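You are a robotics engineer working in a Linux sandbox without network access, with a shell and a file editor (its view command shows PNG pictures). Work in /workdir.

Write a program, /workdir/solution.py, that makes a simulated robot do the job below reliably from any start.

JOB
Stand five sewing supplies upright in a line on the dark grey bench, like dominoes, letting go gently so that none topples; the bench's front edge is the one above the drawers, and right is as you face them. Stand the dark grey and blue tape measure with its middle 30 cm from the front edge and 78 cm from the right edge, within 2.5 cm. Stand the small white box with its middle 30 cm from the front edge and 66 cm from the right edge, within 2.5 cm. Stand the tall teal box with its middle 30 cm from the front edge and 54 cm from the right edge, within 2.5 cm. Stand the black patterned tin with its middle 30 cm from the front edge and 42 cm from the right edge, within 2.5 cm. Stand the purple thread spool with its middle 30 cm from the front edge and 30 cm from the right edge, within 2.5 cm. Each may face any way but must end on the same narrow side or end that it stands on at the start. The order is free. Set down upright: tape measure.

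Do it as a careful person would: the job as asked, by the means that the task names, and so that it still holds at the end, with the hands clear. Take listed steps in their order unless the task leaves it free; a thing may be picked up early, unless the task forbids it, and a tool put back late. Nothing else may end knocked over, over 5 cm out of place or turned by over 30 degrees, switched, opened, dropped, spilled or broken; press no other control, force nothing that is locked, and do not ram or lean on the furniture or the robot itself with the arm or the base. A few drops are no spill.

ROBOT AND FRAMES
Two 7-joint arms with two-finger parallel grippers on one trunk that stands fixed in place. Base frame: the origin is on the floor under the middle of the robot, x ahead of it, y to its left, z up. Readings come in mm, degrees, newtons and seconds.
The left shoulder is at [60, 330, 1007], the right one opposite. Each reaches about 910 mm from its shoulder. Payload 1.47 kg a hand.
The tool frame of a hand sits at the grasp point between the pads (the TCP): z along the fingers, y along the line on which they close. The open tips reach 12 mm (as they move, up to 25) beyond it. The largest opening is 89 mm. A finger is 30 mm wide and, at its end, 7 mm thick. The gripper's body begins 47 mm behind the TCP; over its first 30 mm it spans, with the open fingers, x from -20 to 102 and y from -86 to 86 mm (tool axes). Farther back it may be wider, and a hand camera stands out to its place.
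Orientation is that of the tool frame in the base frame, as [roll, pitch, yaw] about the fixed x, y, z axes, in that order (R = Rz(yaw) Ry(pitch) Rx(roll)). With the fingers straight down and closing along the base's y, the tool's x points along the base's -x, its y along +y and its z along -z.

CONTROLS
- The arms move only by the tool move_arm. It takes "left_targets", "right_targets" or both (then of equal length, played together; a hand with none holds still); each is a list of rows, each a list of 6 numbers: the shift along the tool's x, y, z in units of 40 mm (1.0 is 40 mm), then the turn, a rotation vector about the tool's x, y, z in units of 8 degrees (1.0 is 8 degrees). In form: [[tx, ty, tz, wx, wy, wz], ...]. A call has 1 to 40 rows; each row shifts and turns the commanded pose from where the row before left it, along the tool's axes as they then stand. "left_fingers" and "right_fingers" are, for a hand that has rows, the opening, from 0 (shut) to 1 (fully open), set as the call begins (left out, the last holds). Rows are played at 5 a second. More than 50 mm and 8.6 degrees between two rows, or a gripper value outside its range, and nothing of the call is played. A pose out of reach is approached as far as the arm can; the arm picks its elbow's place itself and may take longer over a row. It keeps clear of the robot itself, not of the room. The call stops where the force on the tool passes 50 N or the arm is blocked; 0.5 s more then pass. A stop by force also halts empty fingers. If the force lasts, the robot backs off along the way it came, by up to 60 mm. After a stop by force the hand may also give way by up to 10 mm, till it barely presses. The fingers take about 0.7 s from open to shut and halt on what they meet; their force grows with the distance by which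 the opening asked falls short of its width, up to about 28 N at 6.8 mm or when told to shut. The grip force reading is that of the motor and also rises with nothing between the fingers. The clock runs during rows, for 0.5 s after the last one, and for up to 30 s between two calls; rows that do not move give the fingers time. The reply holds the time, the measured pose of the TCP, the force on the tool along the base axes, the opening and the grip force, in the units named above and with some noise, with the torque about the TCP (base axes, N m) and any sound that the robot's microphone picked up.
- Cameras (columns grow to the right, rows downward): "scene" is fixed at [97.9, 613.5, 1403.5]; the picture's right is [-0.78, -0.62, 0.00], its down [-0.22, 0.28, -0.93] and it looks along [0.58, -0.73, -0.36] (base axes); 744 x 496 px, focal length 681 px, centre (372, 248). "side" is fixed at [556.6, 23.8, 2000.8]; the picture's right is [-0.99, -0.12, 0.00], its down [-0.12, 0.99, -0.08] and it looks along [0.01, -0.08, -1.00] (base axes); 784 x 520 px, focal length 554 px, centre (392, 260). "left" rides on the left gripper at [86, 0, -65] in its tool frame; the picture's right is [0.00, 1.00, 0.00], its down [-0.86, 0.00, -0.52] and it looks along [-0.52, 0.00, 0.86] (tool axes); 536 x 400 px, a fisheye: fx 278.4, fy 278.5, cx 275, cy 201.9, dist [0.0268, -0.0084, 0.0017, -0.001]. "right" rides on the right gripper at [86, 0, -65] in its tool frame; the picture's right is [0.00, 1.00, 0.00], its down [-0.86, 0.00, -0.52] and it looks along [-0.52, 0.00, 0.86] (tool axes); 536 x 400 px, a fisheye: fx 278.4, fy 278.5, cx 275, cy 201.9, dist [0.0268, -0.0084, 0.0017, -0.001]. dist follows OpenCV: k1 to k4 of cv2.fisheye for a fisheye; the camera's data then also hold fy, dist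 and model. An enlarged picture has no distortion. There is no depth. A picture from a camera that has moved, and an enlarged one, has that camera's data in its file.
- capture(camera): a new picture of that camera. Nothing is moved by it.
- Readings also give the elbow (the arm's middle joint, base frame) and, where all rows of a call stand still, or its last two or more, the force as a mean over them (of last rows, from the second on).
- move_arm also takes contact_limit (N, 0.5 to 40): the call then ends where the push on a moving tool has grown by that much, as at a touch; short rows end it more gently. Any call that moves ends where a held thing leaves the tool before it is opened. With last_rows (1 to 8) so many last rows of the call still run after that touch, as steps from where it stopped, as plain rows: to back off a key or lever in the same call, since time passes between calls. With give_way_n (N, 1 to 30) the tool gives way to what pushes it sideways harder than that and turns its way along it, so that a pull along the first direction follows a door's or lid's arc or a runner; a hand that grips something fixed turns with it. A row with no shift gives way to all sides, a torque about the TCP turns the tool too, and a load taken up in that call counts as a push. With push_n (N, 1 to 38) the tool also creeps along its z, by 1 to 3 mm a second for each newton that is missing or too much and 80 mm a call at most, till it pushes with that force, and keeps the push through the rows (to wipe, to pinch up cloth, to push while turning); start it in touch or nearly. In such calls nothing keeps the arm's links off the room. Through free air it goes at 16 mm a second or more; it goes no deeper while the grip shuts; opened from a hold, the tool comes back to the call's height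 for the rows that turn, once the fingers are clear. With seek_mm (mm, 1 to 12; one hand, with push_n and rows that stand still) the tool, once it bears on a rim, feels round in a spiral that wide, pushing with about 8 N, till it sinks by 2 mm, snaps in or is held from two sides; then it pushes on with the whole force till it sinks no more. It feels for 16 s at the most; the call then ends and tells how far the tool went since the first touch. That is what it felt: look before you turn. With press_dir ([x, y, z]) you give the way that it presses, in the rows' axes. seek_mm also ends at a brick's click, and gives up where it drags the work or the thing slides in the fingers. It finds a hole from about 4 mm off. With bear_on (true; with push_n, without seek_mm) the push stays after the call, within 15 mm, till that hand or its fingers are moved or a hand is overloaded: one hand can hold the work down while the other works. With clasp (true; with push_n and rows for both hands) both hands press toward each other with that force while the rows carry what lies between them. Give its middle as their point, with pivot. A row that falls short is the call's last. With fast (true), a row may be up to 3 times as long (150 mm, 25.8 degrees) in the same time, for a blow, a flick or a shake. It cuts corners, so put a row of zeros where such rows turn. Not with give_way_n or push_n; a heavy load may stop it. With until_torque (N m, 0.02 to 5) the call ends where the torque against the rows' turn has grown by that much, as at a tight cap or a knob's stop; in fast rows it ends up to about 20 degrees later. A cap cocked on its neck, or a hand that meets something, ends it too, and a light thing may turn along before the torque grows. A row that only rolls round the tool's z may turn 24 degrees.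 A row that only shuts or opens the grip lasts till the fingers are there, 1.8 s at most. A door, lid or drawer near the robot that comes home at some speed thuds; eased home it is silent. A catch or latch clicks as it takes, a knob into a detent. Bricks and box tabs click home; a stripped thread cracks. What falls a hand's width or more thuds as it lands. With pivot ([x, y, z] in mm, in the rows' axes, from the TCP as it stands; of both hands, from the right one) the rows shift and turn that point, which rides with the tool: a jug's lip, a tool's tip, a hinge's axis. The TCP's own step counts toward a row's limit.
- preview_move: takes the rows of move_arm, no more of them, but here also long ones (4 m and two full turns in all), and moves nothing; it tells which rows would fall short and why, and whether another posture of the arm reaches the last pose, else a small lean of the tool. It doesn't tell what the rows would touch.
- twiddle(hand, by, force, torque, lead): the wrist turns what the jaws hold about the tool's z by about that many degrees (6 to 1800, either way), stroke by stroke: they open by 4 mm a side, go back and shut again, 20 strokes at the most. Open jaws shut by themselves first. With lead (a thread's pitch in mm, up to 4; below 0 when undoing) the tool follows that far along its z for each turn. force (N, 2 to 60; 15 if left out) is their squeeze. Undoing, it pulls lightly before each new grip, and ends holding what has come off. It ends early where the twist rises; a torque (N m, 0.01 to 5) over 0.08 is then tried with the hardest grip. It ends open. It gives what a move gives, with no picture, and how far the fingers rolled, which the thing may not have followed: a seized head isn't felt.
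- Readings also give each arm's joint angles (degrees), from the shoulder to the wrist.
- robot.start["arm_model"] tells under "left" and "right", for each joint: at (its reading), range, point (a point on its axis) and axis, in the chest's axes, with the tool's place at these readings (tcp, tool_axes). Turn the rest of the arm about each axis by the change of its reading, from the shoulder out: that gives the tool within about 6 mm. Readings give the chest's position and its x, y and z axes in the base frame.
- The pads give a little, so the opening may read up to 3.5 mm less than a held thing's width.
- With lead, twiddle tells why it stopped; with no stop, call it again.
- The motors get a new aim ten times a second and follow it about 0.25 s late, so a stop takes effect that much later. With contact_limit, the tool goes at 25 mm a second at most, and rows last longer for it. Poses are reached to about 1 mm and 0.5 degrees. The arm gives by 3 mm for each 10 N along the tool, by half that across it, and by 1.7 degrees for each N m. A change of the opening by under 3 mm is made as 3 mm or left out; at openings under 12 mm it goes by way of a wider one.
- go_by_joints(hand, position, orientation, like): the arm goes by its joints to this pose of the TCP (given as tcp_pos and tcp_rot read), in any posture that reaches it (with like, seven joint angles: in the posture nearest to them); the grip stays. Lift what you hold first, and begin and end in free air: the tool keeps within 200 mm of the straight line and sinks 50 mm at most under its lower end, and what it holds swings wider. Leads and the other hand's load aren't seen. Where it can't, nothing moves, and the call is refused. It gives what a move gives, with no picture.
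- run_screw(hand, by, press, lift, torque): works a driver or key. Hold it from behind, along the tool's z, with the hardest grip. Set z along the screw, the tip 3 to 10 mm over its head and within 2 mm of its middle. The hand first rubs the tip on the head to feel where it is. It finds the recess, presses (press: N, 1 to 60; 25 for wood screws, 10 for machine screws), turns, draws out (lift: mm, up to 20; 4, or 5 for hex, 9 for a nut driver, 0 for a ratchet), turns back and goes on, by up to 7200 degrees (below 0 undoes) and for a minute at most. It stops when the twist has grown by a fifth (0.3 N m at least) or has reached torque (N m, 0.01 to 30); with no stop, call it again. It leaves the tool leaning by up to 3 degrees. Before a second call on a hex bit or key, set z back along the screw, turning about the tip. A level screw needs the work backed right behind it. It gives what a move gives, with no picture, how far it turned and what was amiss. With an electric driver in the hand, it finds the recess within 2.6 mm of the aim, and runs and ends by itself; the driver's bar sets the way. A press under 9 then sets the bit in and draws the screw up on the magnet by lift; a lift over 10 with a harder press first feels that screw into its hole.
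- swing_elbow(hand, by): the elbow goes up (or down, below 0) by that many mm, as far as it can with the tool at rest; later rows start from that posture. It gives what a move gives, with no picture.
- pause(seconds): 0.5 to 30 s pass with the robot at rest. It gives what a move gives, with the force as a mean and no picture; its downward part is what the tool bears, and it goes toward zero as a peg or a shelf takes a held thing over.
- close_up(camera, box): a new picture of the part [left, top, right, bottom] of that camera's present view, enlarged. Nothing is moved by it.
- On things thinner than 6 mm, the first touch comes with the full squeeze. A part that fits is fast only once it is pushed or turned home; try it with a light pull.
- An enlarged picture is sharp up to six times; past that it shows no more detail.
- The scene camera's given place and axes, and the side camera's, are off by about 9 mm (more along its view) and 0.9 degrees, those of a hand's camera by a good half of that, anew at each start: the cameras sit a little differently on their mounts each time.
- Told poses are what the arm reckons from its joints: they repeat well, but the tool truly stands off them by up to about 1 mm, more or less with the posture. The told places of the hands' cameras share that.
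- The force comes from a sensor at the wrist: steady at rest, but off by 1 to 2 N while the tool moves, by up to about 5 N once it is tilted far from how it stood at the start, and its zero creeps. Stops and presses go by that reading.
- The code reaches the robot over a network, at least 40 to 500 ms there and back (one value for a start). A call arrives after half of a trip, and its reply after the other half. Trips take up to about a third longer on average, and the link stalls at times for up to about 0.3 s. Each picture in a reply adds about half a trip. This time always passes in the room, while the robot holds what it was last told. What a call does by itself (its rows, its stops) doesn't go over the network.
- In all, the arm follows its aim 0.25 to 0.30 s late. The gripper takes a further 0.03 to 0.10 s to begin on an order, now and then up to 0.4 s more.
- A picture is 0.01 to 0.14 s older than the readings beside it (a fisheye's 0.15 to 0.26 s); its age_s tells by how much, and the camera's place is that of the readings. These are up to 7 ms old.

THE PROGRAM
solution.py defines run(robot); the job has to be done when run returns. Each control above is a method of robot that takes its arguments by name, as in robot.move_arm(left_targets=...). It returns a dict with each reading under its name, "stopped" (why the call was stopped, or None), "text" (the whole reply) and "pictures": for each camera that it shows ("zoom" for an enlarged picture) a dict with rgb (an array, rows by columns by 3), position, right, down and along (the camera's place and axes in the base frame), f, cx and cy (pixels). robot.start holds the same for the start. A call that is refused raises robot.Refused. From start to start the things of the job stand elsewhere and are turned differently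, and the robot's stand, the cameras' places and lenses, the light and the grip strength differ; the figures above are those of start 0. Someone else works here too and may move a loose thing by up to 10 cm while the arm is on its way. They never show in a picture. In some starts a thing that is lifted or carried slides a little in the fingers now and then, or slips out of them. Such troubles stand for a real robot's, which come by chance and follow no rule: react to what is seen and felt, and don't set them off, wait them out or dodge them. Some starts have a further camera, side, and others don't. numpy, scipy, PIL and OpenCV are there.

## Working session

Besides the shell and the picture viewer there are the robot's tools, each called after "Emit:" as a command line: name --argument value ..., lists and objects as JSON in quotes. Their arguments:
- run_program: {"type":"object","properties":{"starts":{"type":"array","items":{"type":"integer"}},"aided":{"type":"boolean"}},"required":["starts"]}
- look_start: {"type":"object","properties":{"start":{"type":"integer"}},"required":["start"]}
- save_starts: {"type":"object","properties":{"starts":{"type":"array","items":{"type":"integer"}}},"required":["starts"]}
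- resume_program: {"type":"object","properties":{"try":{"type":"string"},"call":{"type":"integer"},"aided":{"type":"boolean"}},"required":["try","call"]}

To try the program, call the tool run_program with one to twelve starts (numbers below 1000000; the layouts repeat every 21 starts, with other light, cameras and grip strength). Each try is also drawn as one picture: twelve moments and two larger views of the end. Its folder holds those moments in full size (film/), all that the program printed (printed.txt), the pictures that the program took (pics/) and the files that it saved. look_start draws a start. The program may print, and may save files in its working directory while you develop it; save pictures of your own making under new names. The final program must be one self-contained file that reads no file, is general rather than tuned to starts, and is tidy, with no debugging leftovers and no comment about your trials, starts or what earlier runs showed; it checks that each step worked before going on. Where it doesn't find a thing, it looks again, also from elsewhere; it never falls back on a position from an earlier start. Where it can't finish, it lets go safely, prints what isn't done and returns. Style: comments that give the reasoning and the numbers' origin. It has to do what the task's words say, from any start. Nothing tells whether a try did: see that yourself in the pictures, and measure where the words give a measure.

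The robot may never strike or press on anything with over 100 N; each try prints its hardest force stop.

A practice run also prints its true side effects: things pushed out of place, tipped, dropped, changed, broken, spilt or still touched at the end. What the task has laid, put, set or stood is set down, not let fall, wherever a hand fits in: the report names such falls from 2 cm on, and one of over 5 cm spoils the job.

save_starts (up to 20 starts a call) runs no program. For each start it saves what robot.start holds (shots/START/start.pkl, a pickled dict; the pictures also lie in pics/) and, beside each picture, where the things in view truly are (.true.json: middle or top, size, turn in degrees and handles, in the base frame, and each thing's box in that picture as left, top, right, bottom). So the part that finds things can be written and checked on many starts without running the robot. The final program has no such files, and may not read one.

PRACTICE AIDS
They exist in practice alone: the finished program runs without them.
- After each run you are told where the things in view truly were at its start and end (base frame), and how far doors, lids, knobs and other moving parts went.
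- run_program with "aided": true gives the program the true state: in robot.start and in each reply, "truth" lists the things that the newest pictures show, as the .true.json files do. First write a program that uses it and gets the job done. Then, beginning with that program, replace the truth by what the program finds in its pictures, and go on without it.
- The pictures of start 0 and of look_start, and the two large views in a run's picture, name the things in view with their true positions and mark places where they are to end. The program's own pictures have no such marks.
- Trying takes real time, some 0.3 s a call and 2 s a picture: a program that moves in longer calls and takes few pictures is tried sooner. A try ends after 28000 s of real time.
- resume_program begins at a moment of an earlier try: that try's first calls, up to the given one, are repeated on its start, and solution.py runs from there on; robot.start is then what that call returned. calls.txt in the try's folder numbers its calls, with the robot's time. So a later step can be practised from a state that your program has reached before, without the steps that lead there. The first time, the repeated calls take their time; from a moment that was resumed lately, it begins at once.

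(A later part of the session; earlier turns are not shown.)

```bash
cd /workdir; cat src/p1_geometry.py src/p2a_views.py
```

```text
import itertools
from dataclasses import dataclass, replace
from functools import lru_cache

import cv2
import numpy as np
from scipy.ndimage import gaussian_filter
from scipy.spatial.transform import Rotation

# Lengths are in mm, angles in degrees and forces in N, in the base frame. On
# the bench, u is the distance from the front edge and v that from the right.

HANDS = ("left", "right")
UP = np.array([0.0, 0.0, 1.0])

TAPE, WHITE, TEAL = "tape measure", "white box", "teal box"
TIN, SPOOL = "black tin", "thread spool"

# The places that the job names.
GOAL_U = 300.0
GOAL_V = {TAPE: 780.0, WHITE: 660.0, TEAL: 540.0, TIN: 420.0, SPOOL: 300.0}

# The supplies' own measures as they stand: length, thickness, height. Only
# the thickness fits between the fingers, but for the round spool.
SIZE = {TAPE: (72, 32, 67), WHITE: (90, 50, 50), TEAL: (115, 60, 135),
        TIN: (150, 60, 110), SPOOL: (28, 28, 43)}
TALLEST = max(size[2] for size in SIZE.values())


# ---------------------------------------------------------------- geometry

def wrap(angle, period=360.0):
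    """The equivalent angle that is nearest to zero."""
    return (angle + period / 2) % period - period / 2


def unit(vectors):
    return vectors / np.maximum(np.linalg.norm(vectors, axis=-1, keepdims=True), 1e-9)


def bearing(vector):
    return np.degrees(np.arctan2(vector[..., 1], vector[..., 0]))


def yaw_axes(yaw):
    c, s = np.cos(np.radians(yaw)), np.sin(np.radians(yaw))
    return np.array([[c, -s, 0.0], [s, c, 0.0], [0.0, 0.0, 1.0]])


def grid(*values):
    """All combinations of the values, one to a row."""
    return np.array(list(itertools.product(*values)), float)


@dataclass(frozen=True)
class Bench:
    """The front right corner of the top, and the direction of u."""
    x: float
    y: float
    z: float
    yaw: float

    def point(self, u, v, height=0.0):
        local = np.stack(np.broadcast_arrays(u, v, height), axis=-1)
        return local @ yaw_axes(self.yaw).T + [self.x, self.y, self.z]

    def local(self, points):
        return (points - np.array([self.x, self.y, self.z])) @ yaw_axes(self.yaw)

    def goal(self, name):
        return self.point(GOAL_U, GOAL_V[name])


@dataclass(frozen=True)
class Thing:
    """A standing supply: the middle of its foot and the way its length runs."""
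    name: str
    x: float
    y: float
    z: float
    yaw: float

    @property
    def foot(self):
        return np.array([self.x, self.y, self.z])

    @property
    def size(self):
        return np.array(SIZE[self.name], float)

    @property
    def centre(self):
        return self.foot + UP * self.size[2] / 2

    def distance(self, points):
        """How far the points are from its bounding shape; below 0 inside."""
        local = np.abs((points - self.centre) @ yaw_axes(self.yaw))
        if self.name == SPOOL:
            local[..., 0], local[..., 1] = np.hypot(local[..., 0], local[..., 1]), 0.0
        over = local - self.size / 2
        return np.linalg.norm(np.maximum(over, 0), axis=-1) + np.minimum(over.max(axis=-1), 0)


# --------------------------------------------------------- the robot's shape
# A hand's pose is [x, y, z, heading, lean]. The fingers always close level.
# The heading is the side on which the hand's camera sits, and the fingers lean
# that way from straight down, so that the camera rises as the hand leans.

SHOULDER = {"left": np.array([60.0, 330.0, 1007.0]), "right": np.array([60.0, -330.0, 1007.0])}
FULL_OPENING = 89.0

# From arm_model: the two long links, and the wrist joint, which lies 247 mm
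# behind the TCP and 76 mm off the tool's axis.
UPPER_ARM, FOREARM, WRIST_BACK, WRIST_ASIDE = 297.7, 351.2, 247.0, 76.0


def tool_axes(poses):
    """The tool's x, y and z as the columns of a matrix, for each pose."""
    heading, lean = np.radians(poses[..., 3]), np.radians(poses[..., 4:5])
    ahead = np.stack([np.cos(heading), np.sin(heading), 0 * heading], axis=-1)
    x = ahead * np.cos(lean) + UP * np.sin(lean)
    z = ahead * np.sin(lean) - UP * np.cos(lean)
    return np.stack([x, np.cross(z, x), z], axis=-1)


def wrist_place(hand, tcp, fingers):
    """The wrist joint, swung round the tool's axis toward the shoulder."""
    hub = tcp - WRIST_BACK * fingers
    back = SHOULDER[hand] - hub
    return hub + WRIST_ASIDE * unit(back - fingers * np.sum(back * fingers, -1, keepdims=True))


def stretch(hand, poses):
    """The distance from shoulder to wrist at each pose."""
    wrist = wrist_place(hand, poses[..., :3], tool_axes(poses)[..., 2])
    return np.linalg.norm(wrist - SHOULDER[hand], axis=-1)


def elbow_place(hand, wrist):
    """The elbow, taken to be above the line from shoulder to wrist."""
    line = wrist - SHOULDER[hand]
    span = np.linalg.norm(line, axis=-1, keepdims=True)
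    cos = np.clip((UPPER_ARM**2 + span**2 - FOREARM**2) / (2 * UPPER_ARM * span), -1, 1)
    along = line / span
    above = unit(UP - along * along[..., 2:])
    return SHOULDER[hand] + UPPER_ARM * (cos * along + np.sqrt(1 - cos**2) * above)


@lru_cache(maxsize=None)
def hand_balls(opening):
    """The hand as balls [x, y, z, radius] in the tool frame, fingers first.

    The measures are the data sheet's, filled in from the gripper's outline.
    The fingers swing on links, so their tips come forward as they shut.
    """
    tip, knuckle_y, knuckle_z = (np.interp(opening, [0, 36, 53, 71, 89], values) for values in (
        [25, 25, 23, 19.5, 12], [52, 69, 75, 82, 88], [-42, -50, -56, -62, -72]))
    pad = opening / 2
    finger = np.vstack([
        grid([-12.5, -4, 4, 12.5], [pad + 3.5], [tip - 3.5, tip - 10], [3.5]),
        grid([-9, 0, 9], [pad + 7], tip - np.array([17, 25, 33]), [7]),
        grid([-6, 6], [pad + 9], [tip - 45], [9]),
        np.linspace([0, pad + 16, tip - 50, 10], [0, knuckle_y - 7, knuckle_z, 8], 4),
        np.linspace([0, knuckle_y - 14, knuckle_z - 5, 8], [0, 50, -85, 8], 2)])
    body = np.vstack([
        grid([-16, 0, 16], np.linspace(-42, 42, 7), [-54], [9]),
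        grid([0], [-27, 0, 27], [-72], [28]),
        grid([0], [-21, 0, 21], [-100], [33]),
        grid([0], [-12, 12], [-128], [38]),
        grid([0], [0], [-160, -195, -230, -265], [46]),
        grid([-47], [-8, 8], [-92, -104, -116], [13]),             # the box on its back
        np.linspace([45, 0, -122, 9], [75, 0, -100, 9], 3),        # the camera's stalk
        [[92, 0, -84, 21]]])                                       # the camera
    return np.vstack([finger, finger * [1, -1, 1, 1], body])


def arm_balls(hand, poses, opening):
    """Centres (pose, ball, xyz) and radii of the hand, wrist and forearm."""
    axes, balls = tool_axes(poses), hand_balls(round(opening))
    centres = poses[:, None, :3] + balls[:, :3] @ axes.transpose(0, 2, 1)
    wrist = wrist_place(hand, poses[:, :3], axes[..., 2])
    forearm = np.linspace(wrist, elbow_place(hand, wrist), 6, axis=1)
    return np.concatenate([centres, forearm], axis=1), np.r_[balls[:, 3], [62] * 6]


def interpolate(way, step, turn):
    """Poses along the waypoints, at most step mm and turn degrees apart."""
    poses = [np.asarray(way[0], float)[None]]
    for a, b in itertools.pairwise(np.asarray(way, float)):
        count = max(np.linalg.norm((b - a)[:3]) / step, np.linalg.norm((b - a)[3:]) / turn, 1)
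        poses.append(np.linspace(a, b, int(np.ceil(count)) + 1)[1:])
    return np.vstack(poses)


# ------------------------------------------------------------------ pictures

def measured_axes(readings, hand):
    return Rotation.from_euler("xyz", readings[f"{hand}_tcp_rot"], degrees=True).as_matrix()


def robot_balls(readings):
    """Both arms, as the readings have them, as balls [x, y, z, radius]."""
    balls = []
    for hand in HANDS:
        tcp, axes = np.array(readings[f"{hand}_tcp_pos"]), measured_axes(readings, hand)
        local = hand_balls(round(readings[f"{hand}_width"]))
        balls.append(np.column_stack([tcp + local[:, :3] @ axes.T, local[:, 3]]))
        joints = [SHOULDER[hand] - 260 * UP, SHOULDER[hand], readings[f"{hand}_elbow"],
                  wrist_place(hand, tcp, axes[:, 2])]
        # The links bend away from the lines between the joints, hence 85 mm.
        balls += [np.column_stack([np.linspace(a, b, 8), [85] * 8])
                  for a, b in itertools.pairwise(joints)]
    return np.vstack(balls)


def ramp(values, zero, one):
    return np.clip((values - zero) / (one - zero), 0, 1)


def sample(image, pixels):
    """The image's values at [column, row] places, interpolated."""
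    flat = np.clip(pixels, -1e4, 1e4).astype(np.float32).reshape(-1, 2)
    padded = np.pad(flat, ((0, -len(flat) % 1024 or 1024), (0, 0))).reshape(-1, 1024, 2)
    values = cv2.remap(image, padded, None, cv2.INTER_LINEAR, borderMode=cv2.BORDER_REPLICATE)
    return values.reshape(-1, *image.shape[2:])[:len(flat)].reshape(pixels.shape[:-1] + image.shape[2:])


class View:
    """A picture with its camera's geometry and what the robot hides of it.

    mounts holds, for each camera, how it truly sits against its told place:
    a shift (mm) and a turn (degrees) in its own axes. All views share it.
    """

    def __init__(self, camera, picture, readings, mounts):
        self.camera, self.picture, self.mounts = camera, picture, mounts
        self.told_axes = np.array([picture["right"], picture["down"], picture["along"]], float)
        self.rgb = cv2.GaussianBlur(picture["rgb"].astype(np.float32), (0, 0), 0.7)
        self.free_depth = self.draw_robot(readings)
        self.balance()

    def balance(self, bench_points=None):
        """Sort the pixels into colours, each with a share from 0 to 1.

        Light and cameras vary, so all is judged against the bench's own grey,
        in logarithms of ratios. The limits lie between the things' colours:
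        green over red is about 1.0 for teal, 0.2 for blue and -0.4 for purple;
        blue over green 0.1, 0.4 and 0.6, and -0.2 for the floor; white is
        brighter by 1.0.
        """
        logs = np.log(self.rgb + 6)
        grey = np.median(logs[::8, ::8]) * np.ones(3)
        if bench_points is not None:
            seen = sample(logs, self.project(bench_points[self.sees(bench_points)]))
            seen = seen[np.ptp(seen, axis=1) < 0.35]
            if len(seen) >= 30:
                grey = np.median(seen, axis=0)
        self.tone = (logs - grey).astype(np.float32)
        red, green, blue = cv2.split(self.tone)
        light, greenish, bluish = (red + green + blue) / 3, green - red, blue - green
        teal = ramp(greenish, 0.25, 0.55) * ramp(bluish, 0.35, 0.22)
        white = (ramp(light, 0.3, 0.6) * ramp(np.abs(greenish), 0.25, 0.15)
                 * ramp(np.abs(bluish + 0.04), 0.2, 0.12))
        purple = ramp(bluish, 0.15, 0.35) * ramp(greenish, -0.05, -0.18)
        self.colour = {
            "teal": teal, "white": white, "purple": purple, "spool": np.maximum(white, purple),
            "blue": ramp(bluish, 0.14, 0.28) * ramp(greenish, -0.08, 0.04) * (1 - teal),
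            "dark": ramp(light, 0.9, 0.6) * ramp(bluish, -0.2, -0.12) * (1 - teal),
            "bench": (ramp(bluish, -0.15, -0.07) * ramp(np.abs(greenish), 0.14, 0.07)
                      * ramp(np.abs(light + 0.05), 0.6, 0.35))}

    @property
    def eye(self):
        return self.picture["position"] + self.mounts[self.camera][:3] @ self.told_axes

    def project(self, points, mount=None):
        """Pixel places of points in the base frame."""
        mount = self.mounts[self.camera] if mount is None else mount
        local = (points - self.picture["position"]) @ self.told_axes.T - mount[:3]
        local = local @ cv2.Rodrigues(np.radians(mount[3:]))[0]
        if self.picture.get("model") == "fisheye":
            aside = np.maximum(np.hypot(local[..., 0], local[..., 1]), 1e-6)
            angle = np.minimum(np.arctan2(aside, local[..., 2]), 1.6)
            scale = angle * np.polyval([*self.picture["dist"][::-1], 1], angle**2) / aside
        else:
            scale = 1 / np.maximum(local[..., 2], 1e-3)
        focal = [self.picture["f"], self.picture.get("fy", self.picture["f"])]
        # The centre is told from the picture's corner, half a pixel off the first pixel's middle.
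        return local[..., :2] * scale[..., None] * focal + [self.picture["cx"] - 0.5,
                                                            self.picture["cy"] - 0.5]

    def draw_robot(self, readings):
        """For each pixel, how far the view is free of the robot; 0 where blind."""
        depth = np.full(self.rgb.shape[:2], np.inf, np.float32)
        balls = robot_balls(readings)
        rays = balls[:, :3] - self.eye
        distances = np.linalg.norm(rays, axis=1)
        # The margin covers the camera's told place being off by a degree.
        radii = balls[:, 3] + 2 + 0.015 * distances
        in_sight = (distances > radii + 15) & (rays @ self.told_axes[2] > 0.1 * distances)
        turns = np.linspace(0, 2 * np.pi, 12, endpoint=False)[:, None]
        for index in sorted(np.flatnonzero(in_sight), key=lambda i: -distances[i]):
            a, b = across(rays[index])
            rim = balls[index, :3] + radii[index] * (np.cos(turns) * a + np.sin(turns) * b)
            cv2.fillConvexPoly(depth, np.clip(self.project(rim), -3e3, 3e3).astype(np.int32),
                               float(distances[index]))
        rows, columns = np.indices(depth.shape)
        if self.picture.get("model") == "fisheye":
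            # Its image circle ends about 62 degrees off the axis.
            off_axis = np.hypot(columns - self.picture["cx"], rows - self.picture["cy"])
            depth[off_axis > 1.05 * self.picture["f"]] = 0
        depth[:3] = depth[-3:] = depth[:, :3] = depth[:, -3:] = 0
        return depth

    def sees(self, points, things=()):
        """Which points are in the picture, behind neither the robot nor the things."""
        pixels = np.clip(np.round(self.project(points)), 0, np.array(self.rgb.shape[1::-1]) - 1)
        pixels, rays = pixels.astype(int), points - self.eye
        seen = self.free_depth[pixels[..., 1], pixels[..., 0]] > np.linalg.norm(rays, axis=-1)
        for thing in things:
            seen &= ~crosses(self.eye, rays, thing)
        return seen


def across(direction):
    """Two unit vectors at right angles to the direction and to each other."""
    along = unit(direction)
    first = unit(np.cross(along, np.eye(3)[np.argmin(np.abs(along))]))
    return first, np.cross(along, first)


def crosses(eye, rays, thing):
    """Which rays from the eye pass through the thing's box, grown by 2 mm."""
    axes = yaw_axes(thing.yaw)
    start, half = (eye - thing.centre) @ axes, thing.size / 2 + 2
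    steps = rays @ axes + 1e-9
    one, other = (-half - start) / steps, (half - start) / steps
    enter, leave = np.minimum(one, other).max(axis=-1), np.maximum(one, other).min(axis=-1)
    return (enter < leave) & (enter < 1) & (leave > 0)


def outline(corners, eye, count):
    """Points round a convex shape's outline as seen from the eye, and their way on."""
    rays = corners - eye
    along = unit(rays.mean(axis=0))
    flat = rays @ np.array(across(along)).T / np.maximum(rays @ along, 1)[:, None]
    ring = cv2.convexHull(flat.astype(np.float32), returnPoints=False)[:, 0]
    ring = np.r_[ring, ring[0]]
    done = np.r_[0, np.cumsum(np.linalg.norm(np.diff(unit(rays[ring]), axis=0), axis=1))]
    marks = (np.arange(count) + 0.5) * done[-1] / count
    side = np.searchsorted(done, marks) - 1
    start, run = corners[ring[side]], np.diff(corners[ring], axis=0)[side]
    share = (marks - done[side]) / np.diff(done)[side]
    return start + share[:, None] * run, unit(run)
```

```bash
cd /workdir; cat src/p2b_vision.py
```

```text
# ------------------------------------------------- fitting shapes to pictures

def rounded_box(name, radius):
    """Corner points of the thing's box with its edges rounded."""
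    size = np.array(SIZE[name], float)
    bulge = radius * unit(grid([0, 1, 2], [0, 1, 2], [0, 1, 2])[1:])
    signs = grid([-1, 1], [-1, 1], [-1, 1])[:, None]
    return (signs * (size / 2 - radius + bulge)).reshape(-1, 3) + UP * size[2] / 2


def circles(*layers):
    """Points on level circles, each given as (radius, height)."""
    turns = np.linspace(0, 2 * np.pi, 24, endpoint=False)
    return np.vstack([np.column_stack([radius * np.cos(turns), radius * np.sin(turns),
                                       np.full(len(turns), height)]) for radius, height in layers])


TAPE_PROFILE = [(36, 0), (35.5, 25), (34, 37), (31, 49), (26, 57), (18, 63), (9, 66), (0, 67)]
TAPE_CASE = np.array([(end * x, side * 15.5, z) for x, z in TAPE_PROFILE
                      for end in (-1, 1) for side in (-1, 1)], float)
TAPE_DISC = circles((27, 16), (25, 19))[:, [0, 2, 1]] + 33 * UP

# How each thing looks, as convex parts: (colour, corner points about its foot,
# side). A part with a side of 1 or -1 shows only from that flank.
PARTS = {
    TEAL: [("teal", rounded_box(TEAL, 2.5), 0)],
    WHITE: [("white", rounded_box(WHITE, 1.5), 0)],
    SPOOL: [("white", circles((13.7, 39), (13.7, 43)), 0),
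            ("spool", circles((13.5, 0), (13.5, 43)), 0)],
    TAPE: [("dark", TAPE_CASE, 0), ("blue", TAPE_DISC, 1), ("blue", TAPE_DISC * [1, -1, 1], -1)],
    TIN: [("dark", rounded_box(TIN, 9.0), 0)],
}

# How far each camera's told place and axes may be off (mm, degrees), by the
# data sheet; the picture's right, its down and along the view.
FIXED_MOUNT_SPREAD = np.array([6, 6, 10, 0.7, 0.7, 0.7])
HAND_MOUNT_SPREAD = 0.55 * FIXED_MOUNT_SPREAD


def placed(model, local):
    return local @ yaw_axes(model.yaw).T + [model.x, model.y, model.z]


def model_edges(model, view):
    """(colour, points, way on, way in) of the model's outlines, about its origin."""
    eye = (view.eye - [model.x, model.y, model.z]) @ yaw_axes(model.yaw)
    if isinstance(model, Bench):
        # An edge is the top's outline only to a camera that is over the top.
        for axis, length in ((0, 1000), (1, 550)):
            if eye[axis] > 10:
                inward, onward = np.eye(3)[axis], np.eye(3)[1 - axis]
                points = np.arange(15, length, 12)[:, None] * onward
                yield "bench", points, onward, inward
        return
    for colour, corners, side in PARTS[model.name]:
        if side == 0 or side * eye[1] > -8:
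            points, onward = outline(corners, eye, 48 if np.ptp(corners) > 80 else 24)
            yield colour, points, onward, corners.mean(axis=0) - points


@dataclass
class Edges:
    """Points of one outline in one view, and the picture's edges found for them."""
    view: View
    local: np.ndarray
    normals: np.ndarray
    found: np.ndarray
    strength: np.ndarray
    mm_per_pixel: np.ndarray
    share_seen: float


def find_edges(model, view, others, reach):
    """Search up to reach mm across each outline for the part's edge."""
    for colour, local, onward, inward in model_edges(model, view):
        points = placed(model, local)
        pixels, on, inner = view.project(np.stack(
            [points, placed(model, local + onward), placed(model, local + 0.02 * inward)]))
        seen = view.sees(points, others)
        if seen.sum() < 4:
            continue
        along = unit(on - pixels)[seen]
        normals = along[:, ::-1] * [1, -1]
        normals *= np.sign(np.sum(normals * (pixels - inner)[seen], axis=1, keepdims=True))
        scale = np.linalg.norm(points[seen] - view.eye, axis=1) / view.picture["f"]
        span = np.maximum(reach / scale, 1.5)
        steps = np.arange(-int(span.max()) - 3, int(span.max()) + 4)
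        line = pixels[seen, None] + steps[:, None] * normals[:, None]
        # Three lines side by side even out the grain.
        tone = sample(view.tone, line + np.array([-2, 0, 2])[:, None, None, None] * along[:, None])
        tone = tone.mean(axis=0)
        if colour != "dark":
            # A blurred edge is steepest in its middle only on a plain scale.
            tone = np.exp(tone)
        change = np.linalg.norm(tone[:, 3:-1] - tone[:, 1:-3], axis=2)
        share = sample(view.colour[colour], line)
        inside, outside = np.maximum(share[:, :-4], share[:, 1:-3]), share[:, 4:]
        gate = inside if colour == "dark" else inside * (1 - outside)
        # 0.3 is a plain edge; the bench's mottling stays under 0.06.
        strength = ramp(change, 0.05, 0.3) * gate
        offsets = steps[2:-2]
        merit = (strength * (1 + 0.1 * np.minimum(change, 2))
                 * np.maximum(1 - 0.5 * (offsets / span[:, None]) ** 2, 0)
                 * (np.abs(offsets) <= span[:, None] + 0.5))
        rows, best = np.arange(len(merit)), np.clip(merit.argmax(axis=1), 1, len(offsets) - 2)
        before, at, after = (change[rows, best + k] for k in (-1, 0, 1))
        peak = np.clip((after - before) / np.maximum(2 * (2 * at - before - after), 1e-3), -1, 1)
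        found = pixels[seen] + (offsets[best] + peak)[:, None] * normals
        yield Edges(view, local[seen], normals, found,
                    strength[rows, best] * view.sees(points[seen], ()), scale, seen.mean())


def fit(models, views, reaches, obstacles=(), free_level=False, free_mounts=(), hold=False):
    """Move the models till their outlines lie on the pictures' edges.

    Each round searches less far. On request the height of the bench, which
    all models share, and the mounts of some cameras are fitted as well, or,
    with hold, the mounts alone.
    """
    models, cameras = list(models), list(free_mounts)
    level = 3 * len(models)
    for reach in reaches:
        # A weak pull to the present pose settles what no edge tells.
        hessian = np.diag(np.r_[np.full(level, 1e6 if hold else 0.02),
                                0.002 if free_level else 1e6, np.zeros(6 * len(cameras))])
        gradient = np.zeros(len(hessian))
        for k, camera in enumerate(cameras):
            slots = level + 1 + 6 * k + np.arange(6)
            stiffness = (HAND_MOUNT_SPREAD if camera in HANDS else FIXED_MOUNT_SPREAD) ** -2.0
            hessian[slots, slots] += stiffness
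            gradient[slots] += stiffness * views[0].mounts[camera]
        for (k, model), view in itertools.product(enumerate(models), views):
            others = [other for other in (*models, *obstacles)
                      if isinstance(other, Thing) and other is not model]
            for edges in find_edges(model, view, others, reach):
                points = placed(model, edges.local)
                spin = np.cross(UP, points - [model.x, model.y, model.z]) * np.radians(1)
                pixels = list(view.project(np.stack(
                    [points, points + [1, 0, 0], points + [0, 1, 0], points + spin, points + UP])))
                slots = [3 * k, 3 * k + 1, 3 * k + 2, level]
                if view.camera in cameras:
                    pixels += [view.project(points, view.mounts[view.camera] + step)
                               for step in np.eye(6)]
                    slots += list(level + 1 + 6 * cameras.index(view.camera) + np.arange(6))
                misses = np.sum((np.array(pixels) - edges.found) * edges.normals, axis=2)
                miss, slopes = misses[0], misses[1:] - misses[0]
                # Misses far beyond this round's reach are other edges. Points
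                # of one outline share their errors, so each counts a fifth.
                tolerance = np.maximum(0.4 * reach / edges.mm_per_pixel, 0.8)
                weights = 0.2 * edges.strength / (1 + (miss / tolerance) ** 2)
                hessian[np.ix_(slots, slots)] += (slopes * weights) @ slopes.T
                gradient[slots] += slopes @ (weights * miss)
        step = -np.linalg.solve(hessian, gradient)
        models = [replace(model, x=model.x + dx, y=model.y + dy, yaw=model.yaw + turn,
                          z=model.z + step[level])
                  for model, (dx, dy, turn) in zip(models, step[:level].reshape(-1, 3))]
        for k, camera in enumerate(cameras):
            views[0].mounts[camera] = views[0].mounts[camera] + step[level + 1 + 6 * k:][:6]
    return models


def support(model, views, others):
    """The share of the model's outline that lies on edges, and how many outlines show."""
    total = amount = 0.0
    for view in views:
        for edges in find_edges(model, view, others, 1.5):
            # A view from afar, in which the thing is small, tells less.
            weight = edges.share_seen * min(1.2 / np.mean(edges.mm_per_pixel), 1.0)
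            total += weight * np.mean(np.minimum(2 * edges.strength, 1))
            amount += weight
    return total / max(amount, 1e-6), amount


# ------------------------------------------------------------------ searching

# Supplies are looked for within these bounds of u and v, on maps of 2 mm cells.
SEARCH_AREA = np.array([[-20.0, -20.0], [520.0, 960.0]])
CELL = 2.0


def map_points(bench, area, height, cell=CELL):
    """The points (u, v, xyz) of a level map over a part of the bench."""
    u, v = (np.arange(low, high, cell) for low, high in area.T)
    return bench.point(u[:, None], v[None, :], height)


def peaks(scores, count, radius):
    """The cells of the highest scores, at least radius cells apart."""
    scores, cells = scores.copy(), []
    while len(cells) < count and scores.max() > 0:
        row, column = np.unravel_index(scores.argmax(), scores.shape)
        cells.append((row, column))
        cv2.circle(scores, (int(column), int(row)), int(radius), 0, -1)
    return cells


def colour_guesses(name, views, bench, area):
    """Rough poses at which patches of the thing's colour and size gather.

    On a map at the thing's middle height, it lies at the same place from
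    every camera, and flat things and far ones do not.
    """
    colour, least, most = {TEAL: ("teal", 1500, 60000), WHITE: ("white", 800, 16000),
                           SPOOL: ("spool", 250, 4000), TAPE: ("blue", 40, 5000)}[name]
    points = map_points(bench, area, SIZE[name][2] * 0.6)
    votes = np.zeros(points.shape[:2], np.float32)
    for view in views:
        pixels, seen = view.project(points), view.sees(points)
        patch = ((sample(view.colour[colour], pixels) > 0.5) & seen).astype(np.uint8)
        _, labels, stats, _ = cv2.connectedComponentsWithStats(patch)
        sizes = stats[:, cv2.CC_STAT_AREA] * CELL**2
        votes += patch * ((sizes > least) & (sizes < most))[labels]
        if name == SPOOL:
            votes += 2 * sample(view.colour["purple"], pixels) * seen
    votes = cv2.GaussianBlur(votes, (0, 0), SIZE[name][0] / 4 / CELL)
    cells = [cell for cell in peaks(votes, 3, 60 / CELL) if votes[cell] > 0.1 * votes.max()]
    yaws = [0] if name == SPOOL else range(0, 180, 30)
    return [Thing(name, *points[cell][:2], bench.z, bench.yaw + yaw)
            for cell in cells for yaw in yaws]


def tin_guesses(views, bench, area, others):
    """Rough poses at which edges form the rim of the tin's top.

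    The tin has the bench's colour. But on a map at its top's height, that rim
    lies at the same place from every camera. Edges are summed by their doubled
    angle, so that light-to-dark and dark-to-light count alike and noise cancels.
    """
    length, thickness, height = SIZE[TIN]
    points = map_points(bench, area + [[-80], [80]], height - 4)
    rims = np.zeros(points.shape[:2], np.complex64)
    for view in views:
        light = sample(view.tone.mean(axis=2), view.project(points))
        slope = cv2.Sobel(light, -1, 0, 1) / 4 + 1j * cv2.Sobel(light, -1, 1, 0) / 4
        seen = cv2.erode(view.sees(points, others).astype(np.uint8), np.ones((5, 5)))
        rims += seen * ramp(np.abs(slope), 0.03, 0.2) * np.exp(2j * np.angle(slope))
    offsets = CELL * grid(range(-45, 46), range(-45, 46), [0]).reshape(91, 91, 3)
    yaws, scores = np.arange(0, 180, 5), []
    for yaw in yaws:
        over = np.abs(offsets @ yaw_axes(yaw))[..., :2] - [length / 2 - 3, thickness / 2 - 3]
        # The ends are short, but they alone fix its place lengthwise.
        rim = np.exp(-(over.max(axis=2) / 4) ** 2) * np.where(over[..., 0] > over[..., 1], 1.5, -1)
        aligned = (rims * np.exp(-2j * np.radians(yaw))).real.astype(np.float32)
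        scores.append(cv2.filter2D(aligned, -1, rim, borderType=cv2.BORDER_CONSTANT))
    margin = int(80 / CELL)
    scores, points = np.array(scores)[:, margin:-margin, margin:-margin], points[margin:, margin:]
    return [Thing(TIN, *points[cell][:2], bench.z, bench.yaw + yaws[scores[:, *cell].argmax()])
            for cell in peaks(scores.max(axis=0), 6, 14 / CELL)]


def search(name, views, bench, others, area):
    """The pose within the area that the pictures bear out best, or None."""
    guesses = (tin_guesses(views, bench, area, others) if name == TIN
               else colour_guesses(name, views, bench, area))
    best, best_merit = None, 0.0
    for guess in guesses:
        near = best_views(guess, views, others)
        thing, = fit([guess], near, (7, 5, 3) if name == TIN else (24, 18, 12, 8, 5, 3), others)
        share, amount = support(thing, views, others)
        merit = (share - 0.35) * np.sqrt(amount)
        if merit > best_merit and not overlaps(thing, others):
            best, best_merit = thing, merit
    return best and fit([best], views, (4, 3, 2, 2), others)[0]


def best_views(thing, views, others, count=4):
    """The few views that show the most of the thing from nearest."""
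    points = placed(thing, grid([-0.5, 0, 0.5], [-0.5, 0.5], [0.1, 1]) * thing.size)
    worth = [view.sees(points, others).mean() * view.picture["f"]
             / np.linalg.norm(view.eye - thing.centre) for view in views]
    return [views[k] for k in np.argsort(worth)[::-1][:count] if worth[k] > 0]


def overlaps(thing, others):
    """Whether the thing would stand well inside one of the others."""
    spine = placed(thing, grid([-0.3, 0, 0.3], [0], [0.3]) * thing.size)
    return any(other.distance(spine).min() < 0 for other in others)


def find_teal_box(views):
    """The teal box with the height of its foot, before the bench is known."""
    steps = [np.arange(low, high, 20) for low, high in ((100, 1200), (-1000, 1000), (700, 1300))]
    points = np.stack(np.meshgrid(*steps, indexing="ij"), axis=-1).astype(float)
    votes = sum(view.sees(points) * (sample(view.colour["teal"], view.project(points)) - 0.4)
                for view in views)
    centre = points.reshape(-1, 3)[gaussian_filter(votes, 1.3).argmax()]
    near = [view for view in views if view.camera in HANDS]
    boxes = [fit([Thing(TEAL, *centre[:2], centre[2] - SIZE[TEAL][2] / 2, yaw)], near,
                 (45, 35, 25, 18, 12, 8, 6, 5), free_level=True)[0] for yaw in range(0, 180, 30)]
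    return max(boxes, key=lambda box: support(box, near, [])[0])


def find_bench(views, box):
    """The bench round the box: where the bench's grey ends in front and to the right.

    The front edge is the one that the robot stands before, at the drawers.
    """
    cell, area = 6.0, np.array([[-560.0, -1000.0], [400.0, 400.0]])
    points = map_points(Bench(box.x, box.y, box.z, 0), np.array([[-1100, -1100], [1100, 1100]]),
                        0, cell)
    grey, looks = np.zeros((2, *points.shape[:2]), np.float32)
    for view in views:
        seen = view.sees(points, [box])
        grey += seen * (sample(view.colour["bench"], view.project(points)) - 0.5)
        looks += seen
    grey /= looks + 0.5

    def step(strips):
        """The strongest rise over 48 mm to either side, and its index."""
        rise = np.convolve(strips, np.r_[np.ones(8), -np.ones(8)], "valid")
        return rise.max(), rise.argmax() + 7.5

    best, best_score = None, -np.inf
    for yaw in np.arange(-80, 80.1, 1.0):
        frame = Bench(box.x, box.y, box.z, yaw)
        cells = (map_points(frame, area, 0, cell) - points[0, 0])[..., 1::-1] / cell
        turned = sample(grey, cells)
        box_row, box_column = (-area[0] / cell).astype(int)
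        front, row = step(turned[:box_row + 4, box_column - 70:].sum(axis=1))
        right, column = step(turned[int(row) + 2:int(row) + 70, :box_column - 10].sum(axis=0))
        bench = Bench(*frame.point(*(area[0] + cell * np.array([row, column]))), yaw)
        if front + right > best_score and bench.local(np.zeros(3))[0] < 0:
            best, best_score = bench, front + right
    return best
```

```bash
cd /workdir; cat src/p3_planning.py src/p4_motion.py
```

```text
# ------------------------------------------------------------------ planning

# The arm is straight at 649 mm from shoulder to wrist; near that it is slow
# and inexact. Under 230 mm it folds onto itself.
MAX_STRETCH, EASY_STRETCH, MIN_STRETCH = 641.0, 620.0, 230.0
# The last joint turns 175 degrees either way from the arm's own direction.
MAX_TWIST = 150.0
# At this height of the TCP the whole hand passes 20 mm over the tallest thing,
# wherever someone may have put that meanwhile.
TRAVEL_HEIGHT = TALLEST + 50.0
# Things are carried this low wherever there is a lane, so that one that slips
# out lands on its foot.
CARRY_HEIGHT = 14.0
# Least and comfortable gap to anything that is not to be touched.
MIN_GAP, EASY_GAP = 3.0, 16.0
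# Left of and behind this part of the bench (u, v) lie other people's tools.
WORK_AREA = np.array([[50.0, 50.0], [370.0, 850.0]])


@dataclass
class Visit:
    """A way down to a thing's place and, backward, up from it."""
    cost: float
    high: np.ndarray
    low: np.ndarray
    pose: np.ndarray
    opening: float


@dataclass
class Move:
    """One thing's whole trip, from its pick to its place."""
    cost: float
    name: str
    hand: str
    pick: Visit
    place: Visit
    carry: list = None


def untwisted(hand, point, heading):
    """The heading, counted the short way round from the arm's direction."""
    direction = bearing(np.asarray(point)[:3] - SHOULDER[hand])
    return direction + wrap(heading - direction)


def reach_cost(hand, poses):
    """How hard the worst of the poses is on the arm; inf if out of reach."""
    span = stretch(hand, poses)
    twist = np.abs(poses[:, 3] - bearing(poses[:, :3] - SHOULDER[hand])).max()
    if span.max() > MAX_STRETCH or span.min() < MIN_STRETCH or twist > MAX_TWIST:
        return np.inf
    return (0.4 * max(span.max() - EASY_STRETCH, 0) + 0.1 * max(330 - span.min(), 0)
            + 0.3 * max(twist - 100, 0))


def within_reach(hand, pose):
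    """The pose, drawn level toward the shoulder till it is easily reached."""
    inward = unit((SHOULDER[hand] - pose[:3]) * [1, 1, 0])
    poses = pose + np.arange(0, 600, 10)[:, None] * np.r_[inward, 0, 0]
    return poses[np.argmin(np.maximum(stretch(hand, poses), EASY_STRETCH))]


def gap_cost(gap):
    return np.inf if gap < MIN_GAP else 0.4 * max(EASY_GAP - gap, 0) ** 2


def least_gap(centres, radii, things):
    return min([(thing.distance(centres) - radii).min() for thing in things], default=np.inf)


@lru_cache(maxsize=None)
def grips(name, lean):
    """Ways to hold a thing, as (cost, TCP's shift toward the hand, its height).

    The first is as deep as bench and palm allow. It is over the middle, where
    the weight does not turn the thing in the pads, unless a shift gains much
    depth. The second is higher, for when neighbours crowd the fingers.
    """
    thing = Thing(name, 0.0, 0.0, 0.0, 0.0)
    length, thickness, top = SIZE[name]
    balls = hand_balls(thickness)
    is_palm = balls[:, 2] < -45
    deepest = []
    for shift in np.arange(0, length / 4, 5):
        for height in np.arange(top / 2, top + 10):
            pose = np.array([-shift, 0, height, 0, lean])
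            centres = pose[:3] + balls[:, :3] @ tool_axes(pose).T
            if ((centres[:, 2] - balls[:, 3]).min() >= 5
                    and least_gap(centres[is_palm], balls[is_palm, 3], [thing]) >= 7):
                deepest.append((max(22 - (top - height), 0) + 0.5 * shift, shift, height))
                break
    cost, shift, height = min(deepest)
    higher = [(cost + 20, shift, height + 12)] if top - height >= 16 else []
    return [(cost, shift, height)] + higher


def best_visit(hand, thing, lean, grip, others, slacks):
    """The best way down to a thing, with the hand headed along its length.

    The hand may come in along its fingers or more steeply, and the fingers
    may stand off the thing by any of the slacks.
    """
    _, shift, height = grip
    ahead = yaw_axes(thing.yaw)[:, 0]
    pose = np.r_[thing.foot - shift * ahead + height * UP,
                 untwisted(hand, thing.foot, thing.yaw), lean]
    best = None
    if np.isinf(reach_cost(hand, pose[None])):
        return best
    for slant in (1.0, 0.5, 0.0):
        way_up = UP - ahead * np.tan(np.radians(slant * lean))
        # At the low hover the finger tips, 30 mm under the TCP, are 10 mm over it.
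        low, high = (pose + np.r_[way_up * (level - height), 0, 0]
                     for level in (thing.size[2] + 40, TRAVEL_HEIGHT))
        high = within_reach(hand, high)
        poses = interpolate([high, low, pose], 15, 10)
        for slack in slacks:
            cost = reach_cost(hand, poses) + 2 * (1 - slant) + 3 * (slacks[0] - slack)
            if cost >= (best.cost if best else np.inf):
                break
            opening = min(thing.size[1] + 2 * slack, FULL_OPENING)
            cost += gap_cost(least_gap(*arm_balls(hand, poses, opening), others))
            if cost < (best.cost if best else np.inf):
                best = Visit(cost, high, low, pose, opening)
    return best


def sole(name, shift, height, poses):
    """Points (pose, point, xyz) on the foot of a thing that the hand holds."""
    length, thickness, _ = SIZE[name]
    points = grid(np.linspace(-length / 2, length / 2, 2 + length // 15) + shift,
                  np.linspace(-thickness / 2, thickness / 2, 2 + thickness // 15), [-height])
    if name == SPOOL:
        points[:, :2] = unit(points[:, :2]) * length / 2
    return np.array([pose[:3] + points @ yaw_axes(pose[3]).T for pose in poses])


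def plan_carry(move, grip, bench, others):
    """The cost and the waypoints of the best way to carry the thing.

    Straight ways are tried first, then ways round the others by a waypoint
    or two. Only where no lane is free does the thing go over them.
    """
    start, end = move.pick.pose, move.place.pose
    thickness = SIZE[move.name][1]

    def way_cost(way, limit):
        length = np.linalg.norm(np.diff(np.array(way)[:, :3], axis=0), axis=1).sum()
        poses = interpolate(way, 15, 8)
        cost = 0.02 * length + reach_cost(move.hand, poses)
        if cost < limit:
            gap = least_gap(sole(move.name, *grip[1:], poses), 0.0, others)
            if cost + gap_cost(gap) < limit:
                gap = min(gap, least_gap(*arm_balls(move.hand, poses, thickness), others))
            cost += gap_cost(gap)
        return cost

    ends_cost = way_cost([start, start], np.inf), way_cost([end, end], np.inf)
    if np.isinf(max(ends_cost)):
        return np.inf, None
    least = max(ends_cost) + 0.02 * np.linalg.norm((end - start)[:3])
    random = np.random.default_rng(0)
    best = (np.inf, None)
    for lift in CARRY_HEIGHT + np.array([0, *sorted({thing.size[2] for thing in others})]):
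        risk = 0.0 if lift == CARRY_HEIGHT else 60 + 0.3 * lift
        first, last = (pose + np.r_[UP * lift, 0, 0] for pose in (start, end))
        for attempt in range(120 if lift == CARRY_HEIGHT else 15):
            if best[0] < least + risk + 3:
                return best
            vias = []
            for share in np.sort(random.uniform(0, 1, min(attempt, 1 + attempt % 2))):
                via = first + share * (last - first)
                spot = bench.local(via[:3])
                spot[:2] = np.clip(spot[:2] + random.normal(0, 30 + attempt, 2), *WORK_AREA)
                via[:3] = bench.point(*spot)
                via[3] = random.choice([first[3], via[3], last[3]])
                vias.append(via)
            way = [start, first, *vias, last, end]
            cost = risk + way_cost(way, best[0] - risk)
            if cost < best[0]:
                best = (cost, way)
    return best


def rough_moves(name, target, bench, things):
    """(move, grip) for each hand, lean and grip that picks and places it."""
    thing = things[name]
    others = [other for other in things.values() if other.name != name]
    pick_turns = range(0, 360, 20) if name == SPOOL else (0, 180)
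    moves = []
    for hand, lean in itertools.product(HANDS, range(0, 56, 5)):
        for grip in grips(name, lean):
            # Lengths are to run across the line, as those of dominoes do.
            place = None
            for turn in (0, -10, 10, -20, 20, -35, 35, -60, 60, -90, 90):
                if place and place.cost <= 0.5 * abs(turn):
                    break
                visit = best_visit(hand, Thing(name, *target, bench.yaw + turn), lean, grip,
                                   others, (7, 4))
                if visit and (not place or visit.cost + 0.5 * abs(turn) < place.cost):
                    place = replace(visit, cost=visit.cost + 0.5 * abs(turn))
            if not place:
                continue
            for turn in pick_turns:
                pick = best_visit(hand, replace(thing, yaw=thing.yaw + turn), lean, grip,
                                  others, (12, 8, 5))
                if pick:
                    # Near a lean of 25 the hand's camera looks straight down.
                    cost = (grip[0] + pick.cost + place.cost + 0.3 * abs(lean - 25)
                            + 0.03 * abs(pick.pose[3] - place.pose[3]))
                    moves.append((Move(cost, name, hand, pick, place), grip))
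    return moves


def plan_move(errands, bench, things, is_possible):
    """The best of all moves for the errands (name, target, extra cost), or None.

    Carrying only adds to a move's cost, so it is planned for the most
    promising ones alone. is_possible has the last word on each.
    """
    rough = [(replace(move, cost=move.cost + extra), grip) for name, target, extra in errands
             for move, grip in rough_moves(name, target, bench, things)]
    rough.sort(key=lambda entry: entry[0].cost)
    ready, tries = [], {}
    for move, grip in rough + [(None, None)]:
        ready.sort(key=lambda done: done.cost)
        while ready and (move is None or ready[0].cost <= move.cost + 8):
            best = ready.pop(0)
            if is_possible(best):
                return best
            tries[best.name, best.hand] -= 1
        if move is None or tries.get((move.name, move.hand), 0) >= 4:
            continue
        tries[move.name, move.hand] = tries.get((move.name, move.hand), 0) + 1
        others = [thing for thing in things.values() if thing.name != move.name]
        cost, way = plan_carry(move, grip, bench, others)
        if way:
            ready.append(replace(move, cost=move.cost + cost, carry=way))
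    return None


# -------------------------------------------------------------------- motion

class Trouble(Exception):
    """A step did not go as planned."""


def rows_between(poses, start_axes=None):
    """move_arm's rows from each pose to the next."""
    axes = tool_axes(poses)
    if start_axes is not None:
        axes[0] = start_axes
    shifts = np.einsum("nij,ni->nj", axes[:-1], np.diff(poses[:, :3], axis=0))
    turns = Rotation.from_matrix(axes[:-1].transpose(0, 2, 1) @ axes[1:]).as_rotvec(degrees=True)
    return np.hstack([shifts / 40, turns / 8]).tolist()


def eased(poses, step, turn):
    """Finely spaced poses, thinned to a pace that starts and ends softly."""
    change = np.diff(poses, axis=0)
    effort = np.maximum(np.linalg.norm(change[:, :3], axis=1) / step,
                        np.linalg.norm(change[:, 3:], axis=1) / turn)
    done = np.r_[0, np.cumsum(effort)]
    # A half cosine is at most pi / 2 times as fast as its mean.
    count = max(int(np.ceil(done[-1] * np.pi / 2)), 1)
    marks = done[-1] * (1 - np.cos(np.linspace(0, np.pi, count + 1))) / 2
    return np.column_stack([np.interp(marks, done, column) for column in poses.T])


class Arms:
    """Both arms, with the poses they were last told and their newest readings."""

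    def __init__(self, robot):
        self.robot = robot
        self.readings = robot.start
        self.pose, self.told_axes = {}, {}
        for hand in HANDS:
            self.adopt_reading(hand)

    def read(self, hand, what):
        return np.array(self.readings[f"{hand}_{what}"], float)

    def adopt_reading(self, hand):
        """Take the measured pose as the told one, as the robot does at a stop."""
        tcp, axes = self.read(hand, "tcp_pos"), measured_axes(self.readings, hand)
        heading = bearing(axes[:, 1]) + 90
        lean = np.degrees(np.arctan2(axes[2, 0], -axes[2, 2]))
        self.pose[hand] = np.r_[tcp, untwisted(hand, tcp, heading), lean]
        self.told_axes[hand] = axes

    def play(self, hand, poses, opening=None, **limits):
        """Run through the poses, one a row. False if the robot stopped short."""
        for first in range(0, len(poses) - 1, 40):
            part = poses[first:first + 41]
            call = {f"{hand}_targets": rows_between(part, self.told_axes[hand]), **limits}
            if opening is not None:
                call[f"{hand}_fingers"] = float(np.clip(opening / FULL_OPENING, 0, 1))
            self.readings = self.robot.move_arm(**call)
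            self.pose[hand], self.told_axes[hand] = part[-1], tool_axes(part[-1])
            if self.readings["stopped"] or "out of reach" in self.readings["text"]:
                self.adopt_reading(hand)
                return False
        return True

    def follow(self, hand, way, step, turn=7.5, opening=None, **limits):
        """Go through the waypoints at an even pace of step mm a row."""
        return self.play(hand, interpolate([self.pose[hand], *way], step, turn), opening, **limits)

    def glide(self, hand, way, step, turn, **limits):
        """Go through the waypoints with a soft start and end."""
        poses = eased(interpolate([self.pose[hand], *way], 2, 1), step, turn)
        return self.play(hand, poses, **limits)

    def set_fingers(self, hand, opening):
        """Open or shut with the arm at rest; 0.8 s cover the fingers' stroke."""
        self.follow(hand, [self.pose[hand]] * 4, 1, opening=opening)

    def can_follow(self, hand, way):
        """Whether the robot itself finds all of the way in reach."""
        for spacing in itertools.count(40, 20):
            poses = interpolate([self.pose[hand], *way], spacing, spacing / 3)
            if len(poses) <= 41:
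                break
        try:
            reply = self.robot.preview_move(
                **{f"{hand}_targets": rows_between(poses, self.told_axes[hand])})
        except self.robot.Refused:
            return False
        return "fall short" not in reply["text"]

    def airway(self, hand, goal):
        """Waypoints to a pose high over the bench, bent inward where out of reach."""
        start = self.pose[hand]
        way = []
        for pose in interpolate([start, goal], 120, 45)[1:-1]:
            # Keeping 400 mm from the shoulder keeps the hand off the robot.
            out = (pose[:3] - SHOULDER[hand]) * [1, 1, 0]
            push = unit(out) * max(400 - np.linalg.norm(out), 0)
            way.append(within_reach(hand, pose + np.r_[push, 0, 0]))
        return way + [goal]

    def travel(self, hand, goal, opening=None):
        """Move through the free air over the things."""
        if not self.follow(hand, self.airway(hand, goal), 35, opening=opening):
            raise Trouble(f"the {hand} hand did not get through the air")
```

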